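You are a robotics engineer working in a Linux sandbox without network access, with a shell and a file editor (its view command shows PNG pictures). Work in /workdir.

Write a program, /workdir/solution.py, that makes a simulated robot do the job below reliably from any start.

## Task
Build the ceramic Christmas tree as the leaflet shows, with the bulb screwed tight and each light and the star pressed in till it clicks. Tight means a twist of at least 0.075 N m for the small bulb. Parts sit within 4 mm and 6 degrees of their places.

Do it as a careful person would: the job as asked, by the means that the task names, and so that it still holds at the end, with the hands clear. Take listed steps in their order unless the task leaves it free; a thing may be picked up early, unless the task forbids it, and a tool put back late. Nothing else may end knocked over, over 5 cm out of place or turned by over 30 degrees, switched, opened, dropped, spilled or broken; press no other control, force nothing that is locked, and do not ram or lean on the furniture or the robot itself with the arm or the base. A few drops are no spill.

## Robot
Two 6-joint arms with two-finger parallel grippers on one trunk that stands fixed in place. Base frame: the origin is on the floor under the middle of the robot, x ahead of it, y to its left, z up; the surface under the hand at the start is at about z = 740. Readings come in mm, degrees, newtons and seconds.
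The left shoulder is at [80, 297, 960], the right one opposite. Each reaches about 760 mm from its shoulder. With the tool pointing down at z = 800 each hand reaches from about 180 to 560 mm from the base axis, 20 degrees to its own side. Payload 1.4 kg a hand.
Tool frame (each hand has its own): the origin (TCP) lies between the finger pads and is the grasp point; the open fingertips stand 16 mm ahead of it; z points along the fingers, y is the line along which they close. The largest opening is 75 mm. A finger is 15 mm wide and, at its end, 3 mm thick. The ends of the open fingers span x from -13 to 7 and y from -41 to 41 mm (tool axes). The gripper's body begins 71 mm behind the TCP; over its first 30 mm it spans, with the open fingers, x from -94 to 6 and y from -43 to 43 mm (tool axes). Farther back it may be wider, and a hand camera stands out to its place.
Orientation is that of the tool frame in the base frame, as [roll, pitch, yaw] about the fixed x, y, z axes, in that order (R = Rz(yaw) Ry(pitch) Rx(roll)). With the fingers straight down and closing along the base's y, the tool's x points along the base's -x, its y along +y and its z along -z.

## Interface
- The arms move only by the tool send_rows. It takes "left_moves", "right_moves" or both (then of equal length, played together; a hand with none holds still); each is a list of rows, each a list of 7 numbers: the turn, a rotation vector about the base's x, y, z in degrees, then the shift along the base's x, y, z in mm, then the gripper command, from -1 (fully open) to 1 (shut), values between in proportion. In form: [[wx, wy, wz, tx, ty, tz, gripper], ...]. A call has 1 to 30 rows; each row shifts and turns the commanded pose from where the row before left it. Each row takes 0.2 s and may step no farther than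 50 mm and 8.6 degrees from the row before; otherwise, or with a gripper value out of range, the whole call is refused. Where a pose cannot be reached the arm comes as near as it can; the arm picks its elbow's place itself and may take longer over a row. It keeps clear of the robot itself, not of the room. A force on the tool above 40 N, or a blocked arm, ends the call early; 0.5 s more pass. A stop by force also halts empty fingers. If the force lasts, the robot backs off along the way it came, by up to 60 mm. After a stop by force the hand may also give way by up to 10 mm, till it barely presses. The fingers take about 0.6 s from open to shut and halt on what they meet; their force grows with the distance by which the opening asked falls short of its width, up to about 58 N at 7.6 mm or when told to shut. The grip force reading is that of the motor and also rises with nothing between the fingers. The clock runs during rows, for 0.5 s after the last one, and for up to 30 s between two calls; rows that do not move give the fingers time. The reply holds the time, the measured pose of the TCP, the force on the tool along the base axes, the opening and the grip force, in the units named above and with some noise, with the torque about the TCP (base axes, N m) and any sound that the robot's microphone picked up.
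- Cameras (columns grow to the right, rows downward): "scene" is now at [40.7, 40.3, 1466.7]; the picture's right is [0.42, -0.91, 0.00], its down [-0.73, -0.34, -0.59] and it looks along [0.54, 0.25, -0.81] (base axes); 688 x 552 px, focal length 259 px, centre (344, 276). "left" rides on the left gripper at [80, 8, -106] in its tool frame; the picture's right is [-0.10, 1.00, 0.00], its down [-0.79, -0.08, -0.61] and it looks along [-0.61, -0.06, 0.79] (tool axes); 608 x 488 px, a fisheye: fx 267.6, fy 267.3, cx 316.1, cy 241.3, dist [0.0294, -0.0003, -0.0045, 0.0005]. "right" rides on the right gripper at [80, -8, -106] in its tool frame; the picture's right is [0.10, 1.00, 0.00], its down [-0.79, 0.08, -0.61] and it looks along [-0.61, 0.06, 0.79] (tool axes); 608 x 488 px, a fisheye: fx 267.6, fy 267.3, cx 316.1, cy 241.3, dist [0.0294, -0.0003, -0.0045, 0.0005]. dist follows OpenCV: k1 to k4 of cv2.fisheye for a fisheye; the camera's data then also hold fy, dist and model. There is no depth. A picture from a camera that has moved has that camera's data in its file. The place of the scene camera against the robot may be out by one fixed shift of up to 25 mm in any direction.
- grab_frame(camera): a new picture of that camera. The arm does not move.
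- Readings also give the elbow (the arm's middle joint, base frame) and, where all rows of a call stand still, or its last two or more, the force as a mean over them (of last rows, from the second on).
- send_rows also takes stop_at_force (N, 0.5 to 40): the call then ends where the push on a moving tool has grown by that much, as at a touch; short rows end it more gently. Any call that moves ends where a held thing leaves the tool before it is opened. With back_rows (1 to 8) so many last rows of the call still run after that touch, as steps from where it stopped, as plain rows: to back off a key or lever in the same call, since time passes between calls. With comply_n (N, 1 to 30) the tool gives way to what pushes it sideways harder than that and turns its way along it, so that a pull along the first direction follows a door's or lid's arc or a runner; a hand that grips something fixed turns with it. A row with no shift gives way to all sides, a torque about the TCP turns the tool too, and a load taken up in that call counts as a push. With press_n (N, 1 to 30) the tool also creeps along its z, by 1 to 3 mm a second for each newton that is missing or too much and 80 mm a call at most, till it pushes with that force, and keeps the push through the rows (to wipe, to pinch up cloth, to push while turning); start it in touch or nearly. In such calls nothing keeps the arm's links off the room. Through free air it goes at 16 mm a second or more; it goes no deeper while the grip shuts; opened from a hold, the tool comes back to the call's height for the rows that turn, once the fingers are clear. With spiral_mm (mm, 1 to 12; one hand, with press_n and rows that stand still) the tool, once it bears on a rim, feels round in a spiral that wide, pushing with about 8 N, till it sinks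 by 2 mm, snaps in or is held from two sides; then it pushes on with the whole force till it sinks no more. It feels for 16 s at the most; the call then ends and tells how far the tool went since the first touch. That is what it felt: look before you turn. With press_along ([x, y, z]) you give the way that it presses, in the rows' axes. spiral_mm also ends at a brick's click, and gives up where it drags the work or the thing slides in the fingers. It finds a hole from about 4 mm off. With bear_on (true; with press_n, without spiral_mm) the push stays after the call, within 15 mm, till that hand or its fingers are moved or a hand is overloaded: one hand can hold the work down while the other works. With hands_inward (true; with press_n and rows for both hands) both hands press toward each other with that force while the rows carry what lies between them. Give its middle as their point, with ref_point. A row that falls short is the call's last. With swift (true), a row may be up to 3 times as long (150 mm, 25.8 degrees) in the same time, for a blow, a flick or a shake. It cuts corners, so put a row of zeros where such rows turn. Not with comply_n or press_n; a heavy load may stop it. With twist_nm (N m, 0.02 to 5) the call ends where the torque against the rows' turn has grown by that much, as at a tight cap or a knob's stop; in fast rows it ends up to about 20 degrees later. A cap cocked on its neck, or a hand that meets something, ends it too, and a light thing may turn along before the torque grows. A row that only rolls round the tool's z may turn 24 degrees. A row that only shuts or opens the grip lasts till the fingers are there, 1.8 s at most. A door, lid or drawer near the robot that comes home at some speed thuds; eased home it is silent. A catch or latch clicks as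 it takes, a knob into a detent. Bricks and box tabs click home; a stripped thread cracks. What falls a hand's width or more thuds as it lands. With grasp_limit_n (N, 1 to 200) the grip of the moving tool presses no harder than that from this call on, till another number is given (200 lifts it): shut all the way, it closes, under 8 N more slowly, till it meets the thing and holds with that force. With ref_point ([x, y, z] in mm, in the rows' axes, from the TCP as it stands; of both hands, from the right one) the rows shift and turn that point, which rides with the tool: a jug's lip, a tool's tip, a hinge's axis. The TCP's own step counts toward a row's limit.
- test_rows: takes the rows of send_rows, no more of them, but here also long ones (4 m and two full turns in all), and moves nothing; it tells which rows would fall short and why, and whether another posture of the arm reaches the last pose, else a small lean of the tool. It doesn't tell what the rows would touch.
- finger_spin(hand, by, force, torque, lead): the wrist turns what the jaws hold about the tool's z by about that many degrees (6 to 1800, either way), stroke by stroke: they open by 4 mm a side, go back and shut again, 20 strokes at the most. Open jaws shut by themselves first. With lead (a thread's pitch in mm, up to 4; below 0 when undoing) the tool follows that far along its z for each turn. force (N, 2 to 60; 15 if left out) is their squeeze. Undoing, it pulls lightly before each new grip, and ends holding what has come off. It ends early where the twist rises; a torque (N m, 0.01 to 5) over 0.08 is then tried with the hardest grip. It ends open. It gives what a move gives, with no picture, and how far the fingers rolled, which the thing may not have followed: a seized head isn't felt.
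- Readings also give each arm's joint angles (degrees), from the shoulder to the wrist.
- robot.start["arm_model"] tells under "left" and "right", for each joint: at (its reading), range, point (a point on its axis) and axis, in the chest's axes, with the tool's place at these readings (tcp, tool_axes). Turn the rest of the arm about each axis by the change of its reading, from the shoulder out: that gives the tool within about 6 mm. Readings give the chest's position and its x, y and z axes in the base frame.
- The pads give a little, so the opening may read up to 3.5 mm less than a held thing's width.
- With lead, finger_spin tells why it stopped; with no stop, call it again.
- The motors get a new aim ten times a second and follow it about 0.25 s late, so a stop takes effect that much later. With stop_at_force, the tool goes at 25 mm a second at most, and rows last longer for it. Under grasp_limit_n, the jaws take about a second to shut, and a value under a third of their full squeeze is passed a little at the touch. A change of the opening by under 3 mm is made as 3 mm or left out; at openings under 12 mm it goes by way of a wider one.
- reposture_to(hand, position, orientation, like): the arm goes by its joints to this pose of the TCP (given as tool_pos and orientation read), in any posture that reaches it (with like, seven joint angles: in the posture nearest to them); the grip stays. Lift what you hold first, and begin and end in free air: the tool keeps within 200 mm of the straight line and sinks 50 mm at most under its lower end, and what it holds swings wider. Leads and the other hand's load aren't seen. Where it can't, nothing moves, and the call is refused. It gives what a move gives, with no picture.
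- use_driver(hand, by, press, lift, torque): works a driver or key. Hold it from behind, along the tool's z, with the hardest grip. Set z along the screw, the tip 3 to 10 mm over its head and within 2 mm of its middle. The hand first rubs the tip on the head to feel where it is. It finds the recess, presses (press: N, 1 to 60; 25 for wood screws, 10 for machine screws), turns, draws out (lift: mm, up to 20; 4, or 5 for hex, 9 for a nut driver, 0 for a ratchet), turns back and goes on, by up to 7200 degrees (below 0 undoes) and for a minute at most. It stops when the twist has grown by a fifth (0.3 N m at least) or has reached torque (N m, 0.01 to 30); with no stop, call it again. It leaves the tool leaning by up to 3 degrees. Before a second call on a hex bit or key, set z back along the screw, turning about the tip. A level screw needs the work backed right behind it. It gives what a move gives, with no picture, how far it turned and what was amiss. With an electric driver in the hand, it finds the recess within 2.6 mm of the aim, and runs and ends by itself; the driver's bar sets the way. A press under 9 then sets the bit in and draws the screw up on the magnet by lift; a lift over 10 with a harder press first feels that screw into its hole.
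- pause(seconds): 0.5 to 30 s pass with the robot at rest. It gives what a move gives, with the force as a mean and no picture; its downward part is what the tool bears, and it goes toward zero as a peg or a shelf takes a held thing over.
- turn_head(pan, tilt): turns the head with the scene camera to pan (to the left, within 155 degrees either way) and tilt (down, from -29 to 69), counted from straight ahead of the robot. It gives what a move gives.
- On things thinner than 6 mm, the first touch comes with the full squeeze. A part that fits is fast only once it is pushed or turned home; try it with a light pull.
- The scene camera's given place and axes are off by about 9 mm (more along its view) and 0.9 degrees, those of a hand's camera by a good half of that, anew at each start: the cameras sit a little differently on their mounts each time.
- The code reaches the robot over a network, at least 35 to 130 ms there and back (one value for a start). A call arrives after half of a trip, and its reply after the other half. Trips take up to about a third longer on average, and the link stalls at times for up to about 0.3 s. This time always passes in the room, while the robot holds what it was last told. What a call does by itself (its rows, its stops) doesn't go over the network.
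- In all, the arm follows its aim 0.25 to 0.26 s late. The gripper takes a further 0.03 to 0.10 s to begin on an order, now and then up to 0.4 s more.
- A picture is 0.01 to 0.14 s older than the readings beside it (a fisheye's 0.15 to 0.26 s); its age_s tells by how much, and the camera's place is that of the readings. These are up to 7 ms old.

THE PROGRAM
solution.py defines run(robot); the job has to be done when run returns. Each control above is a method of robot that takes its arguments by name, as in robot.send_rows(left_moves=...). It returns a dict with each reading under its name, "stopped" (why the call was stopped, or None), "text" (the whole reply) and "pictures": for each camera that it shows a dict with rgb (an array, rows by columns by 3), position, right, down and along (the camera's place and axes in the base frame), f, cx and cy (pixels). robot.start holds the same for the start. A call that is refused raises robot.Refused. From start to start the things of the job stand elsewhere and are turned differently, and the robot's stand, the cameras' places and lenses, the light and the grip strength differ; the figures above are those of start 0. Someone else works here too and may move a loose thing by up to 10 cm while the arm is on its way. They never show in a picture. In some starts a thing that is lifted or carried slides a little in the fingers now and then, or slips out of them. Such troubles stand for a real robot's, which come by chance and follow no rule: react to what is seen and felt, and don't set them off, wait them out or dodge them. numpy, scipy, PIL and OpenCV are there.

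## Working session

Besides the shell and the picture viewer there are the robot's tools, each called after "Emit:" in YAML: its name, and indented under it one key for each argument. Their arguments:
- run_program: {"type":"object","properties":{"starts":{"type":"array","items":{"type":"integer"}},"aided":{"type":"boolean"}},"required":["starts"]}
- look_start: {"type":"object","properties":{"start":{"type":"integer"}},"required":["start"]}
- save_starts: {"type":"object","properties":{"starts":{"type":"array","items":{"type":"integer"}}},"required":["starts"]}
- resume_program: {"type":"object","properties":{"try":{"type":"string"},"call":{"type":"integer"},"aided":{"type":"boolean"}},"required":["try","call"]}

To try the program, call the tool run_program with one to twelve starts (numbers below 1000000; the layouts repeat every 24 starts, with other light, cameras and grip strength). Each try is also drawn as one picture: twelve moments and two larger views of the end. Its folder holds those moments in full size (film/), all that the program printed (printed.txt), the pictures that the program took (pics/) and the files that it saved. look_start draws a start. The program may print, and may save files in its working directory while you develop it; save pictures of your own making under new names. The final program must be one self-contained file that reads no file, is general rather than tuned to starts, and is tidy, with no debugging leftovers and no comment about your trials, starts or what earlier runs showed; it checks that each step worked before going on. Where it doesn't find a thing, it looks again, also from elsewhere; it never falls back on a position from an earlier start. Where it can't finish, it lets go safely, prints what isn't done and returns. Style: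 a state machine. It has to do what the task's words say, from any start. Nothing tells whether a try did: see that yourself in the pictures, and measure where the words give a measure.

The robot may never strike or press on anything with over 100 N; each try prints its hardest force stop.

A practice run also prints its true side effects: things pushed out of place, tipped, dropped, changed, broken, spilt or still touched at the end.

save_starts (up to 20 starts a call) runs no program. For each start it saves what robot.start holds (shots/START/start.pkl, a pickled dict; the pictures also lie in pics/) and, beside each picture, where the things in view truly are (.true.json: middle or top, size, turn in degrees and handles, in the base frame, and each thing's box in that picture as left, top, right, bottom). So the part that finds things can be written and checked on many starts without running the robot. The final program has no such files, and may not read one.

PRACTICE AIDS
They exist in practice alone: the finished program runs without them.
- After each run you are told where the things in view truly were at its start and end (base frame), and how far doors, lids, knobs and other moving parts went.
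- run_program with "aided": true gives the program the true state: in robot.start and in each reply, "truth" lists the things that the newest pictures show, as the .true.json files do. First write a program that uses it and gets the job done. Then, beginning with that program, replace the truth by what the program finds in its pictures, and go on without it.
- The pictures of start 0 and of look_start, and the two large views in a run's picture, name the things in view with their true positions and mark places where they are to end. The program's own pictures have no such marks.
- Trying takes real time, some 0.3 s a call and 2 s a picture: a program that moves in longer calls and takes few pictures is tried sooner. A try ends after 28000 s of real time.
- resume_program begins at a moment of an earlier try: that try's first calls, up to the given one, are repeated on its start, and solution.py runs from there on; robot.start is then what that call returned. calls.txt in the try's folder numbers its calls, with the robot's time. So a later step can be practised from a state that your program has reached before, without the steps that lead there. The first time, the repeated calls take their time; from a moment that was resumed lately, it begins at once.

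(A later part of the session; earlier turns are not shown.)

```bash
cd /workdir/dev/src; cat 25_view.py 27_outline.py 28_things.py
```

```text
# ---------------------------------------------------------------- pictures

class View:
    """One picture of a hand's fisheye camera, with the pose it was taken from."""

    def __init__(self, picture, arm):
        self.arm, self.rgb = arm, np.asarray(picture["rgb"], np.float32)
        self.focal = np.array([picture["f"], picture["fy"]], float)
        self.centre = np.array([picture["cx"], picture["cy"]], float)
        self.dist = np.array(picture["dist"], float)
        q = arm.inverse(arm.forward(arm.q)[0], picture_axes(picture) @ arm.lens_axes.T, arm.q)[0]
        self.bent = q + arm.bend(q, arm.drift) - YIELD * arm.effort()
        self.place()
        if arm.gains is None:
            arm.gains = white_balance(self)
        self.rgb = self.rgb * arm.gains

    def place(self, calibration=None):
        """Work out where tool and camera truly stood."""
        calibration = self.arm.calibration if calibration is None else calibration
        self.tool_at, self.tool_axes = self.arm.true_pose(self.bent, calibration)
        at, axes = self.arm.mount(calibration)
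        self.at, self.axes = self.tool_at + self.tool_axes @ at, self.tool_axes @ axes

    def stretch(self, angle):
        k, square = self.dist, angle * angle
        return 1 + square * (k[0] + square * (k[1] + square * (k[2] + square * k[3])))

    def project(self, points):
        local = (np.asarray(points, float) - self.at) @ self.axes
        radius = np.hypot(local[..., 0], local[..., 1])
        angle = np.minimum(np.arctan2(radius, local[..., 2]), 1.6)
        scale = angle * self.stretch(angle) / np.maximum(radius, 1e-9)
        return local[..., :2] * scale[..., None] * self.focal + self.centre

    def rays(self, pixels):
        flat = (np.asarray(pixels, float) - self.centre) / self.focal
        radius = np.linalg.norm(flat, axis=-1)
        angle = radius
        for _ in range(5):
            angle = radius / self.stretch(angle)
        scale = np.sin(angle) / np.maximum(radius, 1e-9)
        return np.concatenate([flat * scale[..., None], np.cos(angle)[..., None]], -1) @ self.axes.T

    def on_level(self, pixels, z):
        rays = self.rays(pixels)
        return self.at + rays * ((z - self.at[2]) / np.minimum(rays[..., 2], -1e-3))[..., None]

    def sample(self, points):
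        """Colours seen at an array (rows by columns) of points."""
        pixels = self.project(points).astype(np.float32)
        return cv2.remap(self.rgb, pixels[..., 0], pixels[..., 1], cv2.INTER_LINEAR)

    def plan(self, middle, reach, step):
        """The level through middle as seen from above, and the point under each of its pixels."""
        span = np.arange(-reach, reach + step / 2, step)
        points = np.stack([*np.meshgrid(span, span, indexing="ij"), np.zeros((len(span),) * 2)], -1) + middle
        return self.sample(points), points


def white_balance(view):
    """Gains that make the table a neutral grey."""
    patch = view.plan(np.array([480.0, 130.0, TABLE]), 180, 5)[0].reshape(-1, 3)
    level = patch.mean(1)
    grey = patch[(level > 90) & (level < 245) & (np.ptp(patch, axis=1) < 0.3 * level)]
    white = np.median(grey, 0) if len(grey) > 100 else np.ones(3)
    return (white.mean() / white).astype(np.float32)


def disc(radius, step, inner=0.0, sector=None):
    """Averaging kernel over a disc, a ring or a sixth of a ring."""
    half = int(np.ceil(radius / step))
    x, y = np.mgrid[-half:half + 1, -half:half + 1] * step
    r = np.hypot(x, y)
    weight = np.clip((radius - r) / step + 0.5, 0, 1) * np.clip((r - inner) / step + 0.5 + (inner == 0), 0, 1)
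    if sector is not None:
        weight = weight * (np.abs(wrap(np.degrees(np.arctan2(y, x)) - 60 * sector)) <= 30)
    return (weight / weight.sum()).astype(np.float32)


def peaks(score, points, least, apart):
    """Places of a map's local maxima, to a fraction of a pixel, strongest first."""
    top = (score >= cv2.dilate(score, np.ones((apart, apart), np.uint8))) & (score > least)
    top[:1], top[-1:], top[:, :1], top[:, -1:] = False, False, False, False
    found = []
    for i, j in sorted(zip(*np.nonzero(top)), key=lambda ij: -score[ij]):
        place = points[i, j].copy()
        for a, b in ((1, 0), (0, 1)):
            low, mid, high = score[i - a, j - b], score[i, j], score[i + a, j + b]
            place += (points[i + a, j + b] - points[i, j]) * 0.5 * (high - low) / max(2 * mid - low - high, 1e-6)
        found.append(place)
    return np.array(found).reshape(-1, 3)


# ---------------------------------------------------------------- outlines

def lathe(*profiles):
    """A round shape as convex pieces, each from a list of (distance along z, radius)."""
    angles = np.arange(32) * np.pi / 16
    return [np.array([(r * np.cos(a), r * np.sin(a), s) for s, r in profile for a in angles]) for profile in profiles]


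def star_point(angle):
    """One of the star's five points as a convex piece. The star's plane is that of x and z."""
    corners = [(0, 0), (angle - 36, 9.2), (angle, 20.5), (angle + 36, 9.2)]
    return np.array([(r * heading(a)[1], y, 36 + r * heading(a)[0]) for a, r in corners for y in (-3.5, 3.5)])


PEG = [(0, 2.0), (0.7, 2.45), (12, 2.45)]
LIGHT_BODY = [(11.5, 5.6), (14, 5.85), (23, 5.85), (26, 5.45), (29, 4.85), (32, 4.15), (35, 3.05), (38, 1.7), (40, 0.5)]
BULB_CAP = [(0, 4.6), (1, 5.5), (11, 5.5)]
BULB_GLASS = [(11, 7.0), (16, 9.2), (22, 10.7), (28, 11), (34, 10.4), (40, 8.6), (46, 6), (50, 3.8), (51, 2)]
STAR_NECK = [(11.5, 5.3), (28, 3.4)]
SOCKET = lathe([(-12.6, 7.3), (0, 7.3)])
WELL = lathe([(0, 20.3)])
SOCKET_HOLE = lathe([(-0.6, 2.9)])


def tint(rgb, colour):
    """How much of a colour each pixel holds."""
    red, green, blue = np.moveaxis(rgb, -1, 0)
    if colour == "red":
        return np.maximum(red - 1.45 * np.maximum(green, blue), 0)
    if colour == "yellow":
        return np.maximum(np.minimum(red, green) - blue - 0.9 * np.abs(red - green), 0)
    if colour == "gold":
        return np.maximum(np.minimum(red, green) - blue, 0)
    if colour == "blue":
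        return np.maximum(blue - np.maximum(red, green), 0)
    if colour == "green":
        return np.maximum(green - np.maximum(red, blue), 0)
    if colour == "cream":
        return np.minimum(blue + 3 * (red - blue), 3 * blue - red)
    return rgb.min(-1) * (1 if colour == "white" else -1)


def outline(view, shape, origin, axes=np.eye(3)):
    """Points on the outline of a shape in a picture, and the outward direction at each of them."""
    pieces = []
    for piece in shape:
        points = origin + piece @ axes.T
        hull = points[cv2.convexHull(view.project(points).astype(np.float32), returnPoints=False)[:, 0]]
        pieces.append((hull, view.project(hull)))
    samples, normals = [], []
    for hull, pixels in pieces:
        sides = np.roll(pixels, -1, 0) - pixels
        lengths = np.hypot(*sides.T) + 1e-9
        ends = np.cumsum(lengths)
        along = np.linspace(0, ends[-1], int(np.clip(ends[-1] / 1.5, 12, 90)), endpoint=False)
        k = np.searchsorted(ends, along)
        points = hull[k] + (np.roll(hull, -1, 0) - hull)[k] * (1 - (ends[k] - along) / lengths[k])[:, None]
        free = [all(cv2.pointPolygonTest(other.astype(np.float32), tuple(map(float, pixel)), True) < -0.3
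                    for _, other in pieces if other is not pixels) for pixel in view.project(points)]
        samples.append(points[free])
        normals.append((sides[k, ::-1] * [1, -1] / lengths[k, None])[free])
    return np.concatenate(samples), np.concatenate(normals)


def fit_edges(view, colour, points, normals, moves, rounds=4):
    """Shift an outline onto the edges of a colour by a blend of moves, each given at its full size.

    Returns the share of each move, the mean strength of the edges and the part of the outline that has one.
    """
    pixels = view.project(points)
    flows = [(view.project(points + move) - view.project(points - move)) / 2 for move in moves]
    flows = np.array([*flows, normals])
    spans = np.linalg.norm(flows, axis=2).max(1)
    size = np.array(view.rgb.shape[1::-1])
    low = np.clip(pixels.min(0) - 1.5 * spans.sum() - 8, 0, size - 8).astype(int)
    high = np.clip(pixels.max(0) + 1.5 * spans.sum() + 8, low + 8, size).astype(int)
    image = tint(view.rgb[low[1]:high[1], low[0]:high[0]], colour)
    best, size = np.zeros(len(flows)), np.ones(len(flows))
    for _ in range(rounds):
        counts = np.clip(np.ceil(size * spans / 1.3), 2, (12, 12, 5)[len(moves) - 1]).astype(int)
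        counts[-1] = 1
        smooth = cv2.GaussianBlur(image, (0, 0), np.clip(0.7 * (size * spans / counts).max(), 0.7, 3))
        axes = [np.linspace(-s, s, 2 * n + 1) for s, n in zip(size, counts)]
        grid = best + np.stack(np.meshgrid(*axes), -1).reshape(-1, len(flows))
        at = (pixels - low + np.tensordot(grid, flows, 1)).astype(np.float32)
        slope = -sum(cv2.remap(cv2.Scharr(smooth, -1, 1 - k, k, scale=1 / 32), at[..., 0], at[..., 1],
                               cv2.INTER_CUBIC) * normals[:, k] for k in range(2))
        score = (slope / np.sqrt(np.abs(slope) + 3)).mean(1)
        best, size, edges = grid[score.argmax()], 0.8 * size / np.maximum(counts, 2), slope[score.argmax()]
    return best[:-1], score.max(), (edges > 2.0).mean()


def sight(view, colour, shape, origin, reach, axes=np.eye(3)):
    """Find a shape within reach of origin, across the line of sight. Returns its place and the edges' part."""
    across = frame_along(origin - view.at)[:, :2].T * reach
    shares, _, part = fit_edges(view, colour, *outline(view, shape, origin, axes), across)
    return origin + shares @ across, part


def crossing(first, a, second, b):
    """Where the bearings of two sighted places cross, at the height that the first view gives."""
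    u, v = a - first.at, b - second.at
    return first.at + u * np.linalg.solve(np.array([u[:2], -v[:2]]).T, (second.at - first.at)[:2])[0]


# ---------------------------------------------------------------- things

BOARD_TOP = 758.4
BOARD_HOLES = np.array([(40.0 * i, -34.0 * j, 0.0) for i in range(3) for j in range(6 - i)])
BOARD_MIDDLE, BOARD_HALF = np.array([55.0, -84.0, 0.0]), np.array([85.0, 105.0])
STAR_HOLE = np.array([120.0, -34.0, 0.0])
PEG_LENGTH = 11.5
COLOURS = ("red", "yellow", "blue")
NAMES = {"bulb": "bulb", "star": "star", **{colour: colour + " light" for colour in COLOURS}}


def on_board(board, points):
    """Points given from the board's first hole, in the base frame. A board is x, y and its turn."""
    return np.asarray(points, float) @ turn([0, 0, board[2]]).T + [board[0], board[1], BOARD_TOP]


def level_at(board, place, inset=0.0):
    """Height of what a thing lies on at a place: the board or the table."""
    local = (place - on_board(board, BOARD_MIDDLE)) @ turn([0, 0, board[2]])
    return BOARD_TOP if np.all(np.abs(local[:2]) < BOARD_HALF - inset) else TABLE


class Piece:
    """A light, the bulb or the star: the end of its peg or cap, and its axes, z toward its tip."""

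    def __init__(self, kind, foot, axes):
        self.kind, self.foot, self.axes = kind, np.array(foot, float), axes
        self.view, self.score, self.part, self.quality = None, 0.0, 0.0, 0.0
        self.shape, self.end, self.length, self.radius, self.waist, self.droop = FORMS.get(kind, FORMS["light"])
        self.colour, self.end_colour = {"bulb": ("cream", "gold"), "star": ("yellow",) * 2}.get(kind, (kind,) * 2)
        self.name, self.weight = NAMES[kind], 0.0

    @classmethod
    def laid(cls, kind, middle, yaw, level):
        """A piece that lies on a level with its tip toward yaw."""
        piece = cls(kind, middle, np.eye(3))
        piece.axes = turn([0, 0, yaw]) @ turn([0, 90 + piece.droop, 0])
        piece.foot = np.r_[middle[:2], level + piece.radius] - piece.waist * piece.axes[:, 2]
        return piece

    @classmethod
    def stood(cls, kind, mouth, yaw=0.0):
        """A piece that stands in a hole, which hides its peg."""
        piece = cls(kind, mouth - PEG_LENGTH * UP, turn([0, 0, yaw]))
        piece.shape = piece.shape[1:] if kind in COLOURS else piece.shape
        return piece

    @property
    def middle(self):
        return self.foot + self.waist * self.axes[:, 2]

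    @property
    def lying(self):
        return bool(self.axes[2, 2] < 0.5)

    @property
    def yaw(self):
        return bearing(self.axes[:, 2 if self.lying else 0])

    def grasp(self, yaw, pitch, slide=0.0):
        """Pose of the tool that takes it, slide mm toward its tip. Where it lies, the fingers go down to its level."""
        rotation, middle = attitude(yaw, pitch), self.middle + slide * self.axes[:, 2]
        if not self.lying:
            return middle - rotation @ ([0, 0, 10] if self.kind == "star" else [0.5, 0, 14]), rotation
        position = middle - rotation @ [np.clip(pitch / 5, 0, 6), 0, 16]
        position[2] = self.middle[2] - self.radius - (FINGER[:, :3] @ rotation[2] - FINGER[:, 3]).min()
        return position, rotation

    def bulk(self):
        """Balls that cover it, in its own axes."""
        if self.kind == "star":
            return balls(((0, 0, 3, 3), (0, 0, 52, 5), 7), ((-16, 0, 41, 5), (16, 0, 41, 5), 5),
                         ((-10, 0, 23, 5), (10, 0, 23, 5), 2))
        return balls(((0, 0, 2, self.radius / 2), (0, 0, self.waist - 5, self.radius), 4),
                     ((0, 0, self.waist, self.radius), (0, 0, self.length - 3, self.radius / 2), 5))


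# Shape, shape of the lower end, length, radius, where the fingers take it, and how far its tip hangs when it lies.
FORMS = {"light": (lathe(PEG, LIGHT_BODY), lathe(PEG, [*LIGHT_BODY[:2], (17, 5.85)]), 40.0, 5.85, 19.5, 0.0),
         "bulb": (lathe(BULB_GLASS), lathe(BULB_CAP), 51.0, 11.0, 26.0, 4.0),
         "star": (lathe(STAR_NECK) + [star_point(72 * k) for k in range(5)], lathe(PEG, STAR_NECK),
                  56.5, 3.5, 37.0, 0.0)}


class Tier:
    """The base or a tier of the tree: the middle of its foot and its axes, x toward its first socket."""

    def __init__(self, name, colour, count, ring, mouth, height, collar, shoulder, seat, weight):
        self.kind, self.name, self.colour, self.count, self.ring, self.mouth = "tier", name, colour, count, ring, mouth
        self.height, self.collar, self.shoulder, self.seat, self.weight = height, collar, shoulder, seat, weight
        self.foot, self.axes, self.stacked, self.filled, self.radius = None, np.eye(3), False, [], collar

    @property
    def yaw(self):
        return bearing(self.axes[:, 0])

    @property
    def level(self):
        return self.seat if self.stacked else TABLE

    @property
    def middle(self):
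        """Where the fingers take it."""
        return self.foot + UP * (self.height - (4 if self.collar > 10 else 7))

    def grasp(self, yaw, pitch, slide=0.0):
        rotation = attitude(yaw, pitch)
        return self.middle + slide * UP - rotation @ PAD, rotation

    def at(self, place, sockets=1):
        """A copy that stands in the tree at a place with all its lights; with more sockets it covers any turn."""
        ghost = copy.copy(self)
        ghost.foot, ghost.count = np.r_[place[:2], self.seat], self.count * sockets
        ghost.filled = range(ghost.count)
        return ghost

    def mouths(self):
        """Mouths of the sockets, in its own axes."""
        return np.array([self.ring * heading(360 * k / self.count) + self.mouth * UP for k in range(self.count)])

    def fittings(self):
        """Balls that cover the sockets and the lights in them, in its own axes."""
        rows = [[*(mouth + rise * UP), radius] for k, mouth in enumerate(self.mouths())
                for rise, radius in [(-6, 9)] + [(4, 6), (12, 6), (19, 5), (25, 3.5)] * (k in self.filled)]
        return np.array(rows).reshape(-1, 4)

    def bulk(self):
        rim = [[*((self.ring - 18) * heading(a) + 12 * UP), 12] for a in range(0, 360, 20)]
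        return np.vstack([rim, [0, 0, 15, 15], self.fittings()])

    def distance(self, points):
        """About how far points lie from its body and collar."""
        r, z = np.hypot(*(points - self.foot)[:, :2].T), points[:, 2] - self.foot[2]
        wide, narrow, low, high = self.ring - 6, self.shoulder, 24, self.height - (13 if self.collar > 10 else 22)
        slope = ((r - wide) * (high - low) + (z - low) * (wide - narrow)) / np.hypot(high - low, wide - narrow)
        body = np.maximum(np.maximum(r - wide, z - high), slope)
        return np.maximum(np.minimum(body, np.maximum(r - self.collar, z - self.height)), -z)


class Scene:
    """What is known to stand on the table."""

    def __init__(self):
        self.board, self.leaflet, self.extent, self.pieces = None, None, None, []
        self.base = Tier("base", None, 0, 78.0, 0.0, 47.0, 27.0, 52.0, TABLE, 10.0)
        self.tiers = [Tier("large tier", "red", 6, 89.0, 23.2, 72.0, 25.0, 39.0, 775.0, 4.3),
                      Tier("middle tier", "yellow", 5, 67.0, 22.7, 66.0, 17.0, 31.0, 833.0, 2.5),
                      Tier("small tier", "blue", 4, 46.5, 21.4, 82.0, 9.3, 14.0, 885.0, 1.5)]
        self.fitted, self.failures = [], []

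    def loose(self, *kinds):
        return [piece for piece in self.pieces if piece.kind in kinds]

    def obstacles(self, *without):
        things = [t for t in [self.base, *self.tiers, *self.pieces, *self.fitted]
                  if t.foot is not None and t not in without]
        boxes = [TRUNK] + [self.leaflet] * (self.leaflet is not None)
        if self.extent is None:
            return Obstacles(things, boxes + [UNSEEN])
        return Obstacles(things, boxes + [(on_board(self.board, BOARD_MIDDLE), self.board[2], BOARD_HALF)])

    def places(self):
        """Level places to lay a piece on: on the board first, then on the table among where things were seen."""
        places = list(on_board(self.board, [(x, y, 0) for x in (10, 55, 100) for y in (-150, -105, -60, -20)]))
        table = [np.array([x, y, TABLE]) for x in range(270, 600, 45) for y in range(-330, 400, 45)]
        table = [place for place in table if level_at(self.board, place, -35) == TABLE
                 and cv2.pointPolygonTest(self.extent, tuple(place[:2]), False) > 0]
        return places + sorted(table, key=lambda place: apart(place, places[1]))


# Boxes that stand on the floor: the middle of the top, the turn and half the sides.
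TRUNK = (np.array([0.0, 0.0, 925.0]), 0.0, np.array([135.0, 350.0]))
UNSEEN = (np.array([500.0, 200.0, 825.0]), 0.0, np.array([400.0, 700.0]))


class Obstacles:
    """Things to keep clear of."""

    def __init__(self, things, boxes, extra=np.zeros((0, 4))):
        self.things, self.boxes, self.extra = things, boxes, extra
        self.tiers = [t for t in things if isinstance(t, Tier)]
        self.balls = np.vstack([extra] + [placed(t.fittings() if t in self.tiers else t.bulk(), t.foot, t.axes)
                                          for t in things])

    def plus(self, extra=np.zeros((0, 4)), things=()):
        return Obstacles([*self.things, *things], self.boxes, np.vstack([self.extra, extra]))

    def room(self, body):
        """The least distance between the given balls and anything else."""
        points = body[:, :3]
        distance = points[:, 2] - TABLE
        for top, yaw, half in self.boxes:
            local = (points - top) @ turn([0, 0, yaw])
            beyond = np.c_[np.abs(local[:, :2]) - half, local[:, 2]]
            outside = np.linalg.norm(np.maximum(beyond, 0), axis=1)
            distance = np.minimum(distance, outside + np.minimum(beyond.max(1), 0))
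        for tier in self.tiers:
            distance = np.minimum(distance, tier.distance(points))
        return min((distance - body[:, 3]).min(), between(body, self.balls))


def between(first, second):
    """The least distance between two sets of balls."""
    return (cdist(first[:, :3], second[:, :3]) - first[:, 3:] - second[:, 3]).min(initial=1000.0)
```

```bash
cd /workdir/dev/src; cat 30_rig.py 40_calibrate.py
```

```text
# ---------------------------------------------------------------- motion

class Trouble(Exception):
    """A step went wrong in a way that a new attempt may mend."""


class Moved(Trouble):
    """A thing was seen to lie otherwise than was planned for."""


Push = collections.namedtuple("Push", "start lag point by")


class Rig:
    """Both arms and their cameras, driven in true coordinates and clear of what the scene holds."""

    def __init__(self, robot, scene):
        self.robot, self.scene, self.clicked = robot, scene, False
        self.left, self.right = Arm("left", robot.start), Arm("right", robot.start)
        self.arms = (self.left, self.right)

    def other(self, arm):
        return self.right if arm is self.left else self.left

    def call(self, control, **arguments):
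        """Use one of the robot's controls and take in the reply."""
        try:
            reply = getattr(self.robot, control)(**arguments)
        except self.robot.Refused as refusal:
            raise Trouble(f"{control} was refused: {refusal}")
        if "left_tool_pos" in reply:
            for arm in self.arms:
                arm.read(reply)
        self.clicked |= any("heard" in line and ("snap" in line or "click" in line)
                            for line in reply["text"].splitlines())
        return reply

    def look(self, arm):
        return View(self.call("grab_frame", camera=arm.name)["pictures"][arm.name], arm)

    def play(self, arm, aims, still=2, **options):
        """Lead the arm's aim through joint angles, one row each."""
        poses = [arm.forward(q) for q in [arm.aim, *aims]]
        rows = [[*map(float, turn_of(b[1] @ a[1].T)), *map(float, b[0] - a[0]), arm.grip]
                for a, b in zip(poses, poses[1:] + poses[-1:] * still)]
        for first in range(0, len(rows), 30):
            reply = self.call("send_rows", **{arm.name + "_moves": rows[first:first + 30]}, **options)
            if reply["stopped"] or "out of reach" in reply["text"]:
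                arm.aim, arm.push = arm.q.copy(), None
                raise Trouble(f"the {arm.name} arm was stopped: {reply['stopped'] or 'out of reach'}")
        arm.aim = np.array([arm.aim, *aims][-1])

    @staticmethod
    def steps(arm, a, b, speed, ease=1.0):
        """Joint angles from a to b, in steps of at most speed mm that shrink toward the end with an ease over 1."""
        count = 1
        while True:
            path = [b + (a - b) * (1 - k / count) ** ease for k in range(count + 1)]
            poses = [arm.forward(q) for q in path]
            worst = max(max(np.linalg.norm(u[0] - v[0]) / speed,
                            np.linalg.norm(turn_of(u[1] @ v[1].T)) / min(8.0, speed / 3))
                        for u, v in zip(poses, poses[1:]))
            if worst <= 1:
                return path[1:]
            count = max(count + 1, int(count * worst))

    def lead(self, arm, angles, sides, speed, still=2, ease=1.0):
        """Bring the motors through the given angles, aiming past each by its lag to that side and for the load."""
        aims = [arm.aim]
        for k, (q, side) in enumerate(zip(angles, sides)):
            goal = q + np.where(side > 0, arm.lag[1], arm.lag[-1]) * np.abs(side)
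            goal += arm.torques(q, arm.weight * UP) / STIFFNESS
            aims += self.steps(arm, aims[-1], goal, speed, ease if k == len(angles) - 1 else 1.0)
        self.play(arm, aims[1:], still)

    def follow(self, arm, angles, speed, still=2, ease=1.0):
        sides = [np.clip((b - a) / DEAD_BAND, -1, 1) for a, b in zip([arm.q, *angles], angles)]
        self.lead(arm, angles, sides, speed, still, ease)

    @staticmethod
    def track(arm, poses, q):
        """Motor angles along true poses that follow each other closely."""
        angles = []
        for position, rotation in poses:
            q = arm.solve(position, rotation, q)
            if q is None:
                raise Trouble(f"a pose lies out of the {arm.name} arm's reach")
            angles.append(q)
        return angles

    def shift(self, arm, by, speed=12.0):
        """Move the tool along a straight line."""
        position, rotation = arm.pose()
        shares = np.linspace(0, 1, 2 + int(np.linalg.norm(by) / 15))[1:]
        self.follow(arm, self.track(arm, [(position + k * np.array(by), rotation) for k in shares], arm.q), speed, 1)

    def descend(self, arm, position, rotation, drop, speed=8.0, free=True):
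        """Come straight down on a pose. Each joint arrives from the same side every time, which makes it exact.

        Where the tool ends in free air, what it falls short by is learnt as the joints' lag.
        """
        heights = np.linspace(drop, 0, 2 + int(drop / 15))
        angles = self.track(arm, [(position + h * UP, rotation) for h in heights], arm.q)
        side = np.where(angles[-1] - angles[-2] < -0.5 * DEAD_BAND, -1, 1)
        angles = [q - 1.5 * side * DEAD_BAND * h / drop for q, h in zip(angles, heights)]
        self.lead(arm, angles[:1] + angles, [-side] + [side] * len(heights), speed)
        if free:
            for way, lag in arm.lag.items():
                lag += np.where(side == way, 0.4 * np.clip(angles[-1] - arm.q, -1, 1), 0)

    def drive(self, arm, point, stages, speed=10.0):
        """Go through stages of a shift from where the push began and a downward force on a point of the tool.

        The aim runs ahead by what motors and links give under that force, so the tool keeps its line and its lean.
        """
        if arm.push is None:
            arm.push = Push(arm.q.copy(), arm.aim - arm.q, point, np.zeros(3))
        position, rotation = arm.pose(arm.push.start)
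        aims = [arm.aim]
        for by, force in stages:
            begin, q = self.track(arm, [(position, rotation), (position + by, rotation)], arm.push.start)
            goal = arm.push.start + arm.push.lag + q - begin
            goal += arm.torques(q, -force * UP, point) * (1 / STIFFNESS + YIELD)
            aims += self.steps(arm, aims[-1], goal, speed if force > 5 or not force else 4.0)
        arm.push = arm.push._replace(by=np.array(by))
        self.play(arm, aims[1:], 1)

    def press(self, arm, force, point=PAD):
        """Bear down on a point of the tool just where it has come to stand."""
        arm.push = Push(arm.q - YIELD * (arm.aim - arm.q) * STIFFNESS, 0.0, point, np.zeros(3))
        self.drive(arm, point, [(np.zeros(3), force)])

    def ease(self, arm):
        """Take a push off."""
        if arm.push:
            self.drive(arm, arm.push.point, [(arm.push.by, 0)], 15.0)
        arm.push = None

    def jaws(self, arm, gap, force=200.0):
        """Open or shut the fingers to a gap, pressing no harder than force. Returns the gap reached."""
        arm.grip = float(np.clip(1 - gap / 37.5, -1, 1))
        self.play(arm, [], 4, grasp_limit_n=force)
        return arm.gap

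    def route(self, arm, goal, obstacles):
        """Joint angles by way of which the arm comes clear to a goal, or None."""
        nodes = [arm.q, goal]
        for q in nodes[:2]:
            position, rotation = arm.pose(q)
            inward = unit(np.r_[(arm.foot - position)[:2], 0])
            nodes += [arm.solve(position + up * UP + back * inward, rotation, q)
                      for up, back in ((50, 0), (40, 60), (130, 20), (110, 130), (230, 90))]
            nodes.append(np.r_[q[0], self.rest(arm)[1:]])
        nodes = [q for q in nodes if q is not None]
        bodies = [arm.body(q) for q in nodes]
        rooms = [obstacles.room(body) for body in bodies[:2]]

        def length(a, b):
            return np.linalg.norm((a - b)[:, :3], axis=1).max()

        def clear(i, j):
            for share in np.linspace(1, 0, 2 + int(length(bodies[i], bodies[j]) / 15), endpoint=False):
                body = arm.body(nodes[i] + share * (nodes[j] - nodes[i]))
                needed = min(25, *[room - 3 + 0.1 * length(body, end) for room, end in zip(rooms, bodies)])
                if obstacles.room(body) < needed:
                    return False
            return True

        queue, reached = [(0.0, 0.0, [0])], set()
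        while queue:
            _, cost, path = heapq.heappop(queue)
            if path[-1] in reached or (len(path) > 1 and not clear(*path[-2:])):
                continue
            if path[-1] == 1:
                return [nodes[k] for k in path[1:]]
            reached.add(path[-1])
            for k in set(range(len(nodes))) - reached:
                further = cost + 20 + length(bodies[path[-1]], bodies[k])
                heapq.heappush(queue, (further + length(bodies[k], bodies[1]), further, path + [k]))
        return None

    @staticmethod
    def rest(arm):
        """Motor angles at which the arm is out of the other's way."""
        yaw = 35 * arm.side
        return arm.solve(np.r_[arm.foot[:2], 1010] + 250 * heading(yaw), attitude(yaw, 15))

    def park(self, arm):
        self.go(arm, self.rest(arm), insist=False)

    def reset(self, arm):
        """Park, and give the arm its aim outright: a stop leaves it unknown where exactly the aim lies."""
        self.park(arm)
        position, rotation = arm.forward(arm.aim)
        self.call("reposture_to", hand=arm.name, position=position.tolist(),
                  orientation=Rotation.from_matrix(rotation).as_euler("xyz", degrees=True).tolist(),
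                  like=np.insert(arm.aim, 2, 0).tolist())

    def make_way(self, arm, angles):
        """Park the other arm if it stands where this one is to be."""
        other = self.other(arm)
        if min(between(arm.body(q), other.berth()) for q in angles) < 30:
            self.park(other)

    def go(self, arm, goal, insist=True):
        """Travel to the given motor angles. To insist is to park the other arm where that is needed."""
        other = self.other(arm)
        obstacles = self.scene.obstacles(arm.held, other.held if insist else None)
        if insist:
            self.make_way(arm, [goal])
        path = self.route(arm, goal, obstacles.plus(other.berth()))
        if path is None and insist:
            self.park(other)
            path = self.route(arm, goal, obstacles.plus(other.berth()))
        if path is None:
            raise Trouble(f"the {arm.name} arm finds no clear way")
        self.follow(arm, path, 30.0 if arm.weight else 45.0, 5, ease=1.8)

    def hover(self, arm, pose, rise, insist=True):
        """Travel to a place straight above a pose."""
        self.go(arm, self.track(arm, [(pose[0] + rise * UP, pose[1])], arm.home)[0], insist)

    def vantages(self, arm, target, distances, yaws=either_way(25, 50, 80), pitches=(15, 30, 0, 45)):
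        """Motor angles at which the camera has a free view of a target below the fingers."""
        obstacles = self.scene.obstacles(arm.held)
        screens = Obstacles(obstacles.things, [])
        for distance, yaw, pitch in itertools.product(distances, yaws, pitches):
            rotation = attitude(bearing(target - arm.foot) + yaw, pitch)
            camera = target - distance * unit(rotation @ [-0.22, 0, 1])
            q = arm.solve(camera - rotation @ arm.mount()[0], rotation, spare=4)
            if q is not None and obstacles.room(arm.body(q)) > 25:
                if screens.room(balls(((*camera, 0), (*(target + 70 * unit(camera - target)), 0), 15))) > 0:
                    yield q

    def view(self, arm, target, distances, **choice):
        """A picture of a target, or None where no vantage is free."""
        for q in self.vantages(arm, np.asarray(target, float), distances, **choice):
            self.go(arm, q)
            return self.look(arm)
        return None


# ---------------------------------------------------------------- calibration

FINGERTIPS = np.array([[5.5, -39.0, 16.0], [5.5, 39.0, 16.0]])


def wooden(rgb):
    red, green, blue = np.moveaxis(rgb, -1, 0)
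    return (red > 1.4 * blue) & (red < 3.6 * blue) & (red > 1.08 * green) & (red < 1.7 * green)


def rough_board(view):
    """Middle of the largest stretch of wood on the table, or None."""
    rgb, points = view.plan(np.array([500.0, -20.0, BOARD_TOP]), 340, 4)
    _, labels, stats, _ = cv2.connectedComponentsWithStats(wooden(rgb).astype(np.uint8))
    areas = stats[1:, cv2.CC_STAT_AREA] * 16
    return points[labels == 1 + areas.argmax()].mean(0) if areas.max(initial=0) > 12000 else None


def dark_holes(view, middle, reach):
    """Middles of the small dark holes in wood, level with the board's top."""
    rgb, points = view.plan(np.r_[middle[:2], BOARD_TOP], reach, 1.0)
    ring = np.array([cv2.filter2D(rgb, -1, disc(8.0, 1.0, 5.0, k)) for k in range(6)]) + 1
    red = ring[..., 0]
    wood = wooden(ring).all(0) & (red.min(0) > 0.72 * red.max(0))
    score = 1 - cv2.filter2D(rgb[..., 0], -1, disc(2.8, 1.0)) / red.mean(0)
    return peaks(np.where(cv2.dilate(wood.astype(np.uint8), np.ones((3, 3))) > 0, score, 0), points, 0.22, 11)


def match_board(holes):
    """Which of the board's holes these are: their places, their numbers and the board. Or None."""
    best, flat = None, holes[:, :2] @ [1, 1j]
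    grid = BOARD_HOLES[:, :2] @ [1, 1j]
    for a in flat:
        for b in flat:
            scale = (b - a) / (grid[2] - grid[0])
            if not 0.82 < abs(scale) < 1.2 or abs(np.angle(scale, deg=True)) > 60:
                continue
            for origin in grid[[0, 1, 6, 7, 11]]:
                local = (flat - a) / scale + origin
                for limit in (11, 7, 3):
                    distance = np.abs(local[:, None] - grid)
                    number, near = distance.argmin(1), distance.min(1) < limit
                    if near.sum() < 10:
                        break
                    terms = np.c_[flat.real, flat.imag, np.ones(len(flat))]
                    local = terms @ np.linalg.lstsq(terms[near], grid[number[near]], rcond=None)[0]
                else:
                    if best is None or near.sum() > best[0].sum():
                        best = near, number
    if best is None:
        return None
    near, number = best
    seen, known = flat[near], grid[number[near]]
    angle = np.angle(np.sum((seen - seen.mean()) * np.conj(known - known.mean())))
    origin = seen.mean() - known.mean() * np.exp(1j * angle)
    return holes[near], number[near], np.array([origin.real, origin.imag, np.degrees(angle)])


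def fingertips(views):
    """Pixels of the two open fingers' ends: what stays dark in all the views. Or None."""
    top, left = 160, 200
    bright = np.sort([view.rgb.max(2)[top:300, left:440] for view in views], 0)[-2]
    bright = cv2.resize(bright, None, fx=4, fy=4, interpolation=cv2.INTER_CUBIC)
    dark = bright < (np.percentile(bright, 5) + np.median(bright)) / 2
    _, labels, stats, _ = cv2.connectedComponentsWithStats(dark.astype(np.uint8))
    tips = []
    for label in 1 + np.argsort(-stats[1:, cv2.CC_STAT_AREA])[:2]:
        rows, columns = np.nonzero(labels[:stats[label, cv2.CC_STAT_TOP] + 8] == label)
        tips.append([(columns.mean() - 1.5) / 4 + left, (rows.mean() - 1.5) / 4 + top])
    tips = np.array(sorted(tips))
    return tips if len(tips) == 2 and 115 < tips[1, 0] - tips[0, 0] < 175 else None


def viewpoints(arm, target, count):
    """Motor angles, as unlike each other as may be, from which the camera sees the target."""
    random, found = np.random.default_rng(0), []
    for _ in range(250):
        yaw = bearing(target - arm.foot) + random.uniform(-85, 85)
        rotation = attitude(yaw, random.uniform(-15, 50), random.uniform(-25, 25))
        camera = target - unit(rotation @ [-0.22, 0, 1]) * random.uniform(200, 300)
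        position = camera - rotation @ arm.mount()[0]
        if min(position[2], camera[2]) > 885 and position[0] < 540:
            q = arm.solve(position, rotation, spare=3)
            if q is not None and q[3] > -50:
                found.append(q)
    chosen = found[:1]
    while len(chosen) < min(count, len(found)):
        chosen.append(max(found, key=lambda q: min(np.linalg.norm((q - c) * [2, 1, 1, 1, 1, 0.5]) for c in chosen)))
    return sorted(chosen, key=lambda q: q[0])


class Calibration:
    """Fits the arms, their cameras and the board to all the holes, lights and fingertips that pictures show."""

    def __init__(self, arms, views, middle):
        self.arms, self.board, self.marks, self.sightings, self.tips = arms, None, np.zeros((0, 3)), [], []
        for view in views:
            match = match_board(dark_holes(view, middle[view.arm], 190))
            if match is not None:
                self.sightings.append((view, view.project(match[0]), match[1]))
                self.board = match[2]
        if any(sum(view.arm is arm for view, _, _ in self.sightings) < 3 for arm in arms):
            raise Trouble("the board's holes are not seen well enough")
        self.adjust(views)
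        self.use_holes(views, 4)
        for arm in arms:
            own = [view for view in views if view.arm is arm]
            self.tips += [(own[0], pixels) for pixels in [fingertips(own)] if pixels is not None]
        if self.use_holes(views, 4) > 1.5 or len(self.sightings) < 0.6 * len(views):
            raise Trouble("the pictures of the board disagree")

    def use_holes(self, views, within, more=()):
        """Fit anew to the holes that lie near their expected places. Returns the mean error in pixels."""
        self.sightings = list(more)
        for view in views:
            holes = dark_holes(view, on_board(self.board, BOARD_MIDDLE), 135)
            distance = cdist(holes, on_board(self.board, BOARD_HOLES))
            near = distance.min(1) < within
            if near.sum() > 4:
                self.sightings.append((view, view.project(holes[near]), distance.argmin(1)[near]))
        return self.adjust(views)

    def use_lights(self, views, groups):
        """Fit anew with the lights that several pictures show, which carries the fit over the whole table."""
        groups = [[light for light in group if light.part > 0.9 and abs(wrap(light.yaw - group[0].yaw)) < 30]
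                  for group in groups if group[0].lying]
        groups = [group for group in groups if len(group) > 2]
        self.marks = np.array([group[0].middle for group in groups]).reshape(-1, 3)
        more = []
        for view in views:
            seen = {len(BOARD_HOLES) + k: light.middle
                    for k, group in enumerate(groups) for light in group if light.view is view}
            more += [(view, view.project(list(seen.values())), list(seen))] if seen else []
        self.use_holes(views, 13, more)

    def adjust(self, views):
        def residual(x):
            calibrations = dict(zip(self.arms, x[:34].reshape(2, 17)))
            points = np.vstack([on_board(x[34:37], BOARD_HOLES), np.c_[x[37:].reshape(-1, 2), self.marks[:, 2]]])
            parts = [c / SPREAD for c in calibrations.values()]
            for view, pixels, numbers in self.sightings:
                view.place(calibrations[view.arm])
                parts.append((view.project(points[numbers]) - pixels).ravel())
            for view, pixels in self.tips:
                view.place(calibrations[view.arm])
                parts.append(2 * (view.project(view.tool_at + FINGERTIPS @ view.tool_axes.T) - pixels).ravel())
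            return np.concatenate(parts)

        x = np.concatenate([*[arm.calibration for arm in self.arms], self.board, self.marks[:, :2].ravel()])
        step = np.r_[SPREAD / 100, SPREAD / 100, np.full(len(x) - 34, 0.05)]
        for tolerance in (100, 20, 5, 2, 1.5, 1.5):
            r = residual(x)
            jac = np.array([residual(x + e) - r for e in np.diag(step)]).T
            weight = np.r_[np.ones(34), 1 / (1 + (r[34:] / tolerance) ** 2)]
            x = x - step * np.linalg.solve((jac.T * weight) @ jac, (jac.T * weight) @ r)
        self.board = x[34:37]
        for arm, calibration in zip(self.arms, x[:34].reshape(2, 17)):
            arm.calibration = calibration
        errors = residual(x)[34:]
        for view in views:
            view.place()
        return np.abs(errors).mean()
```

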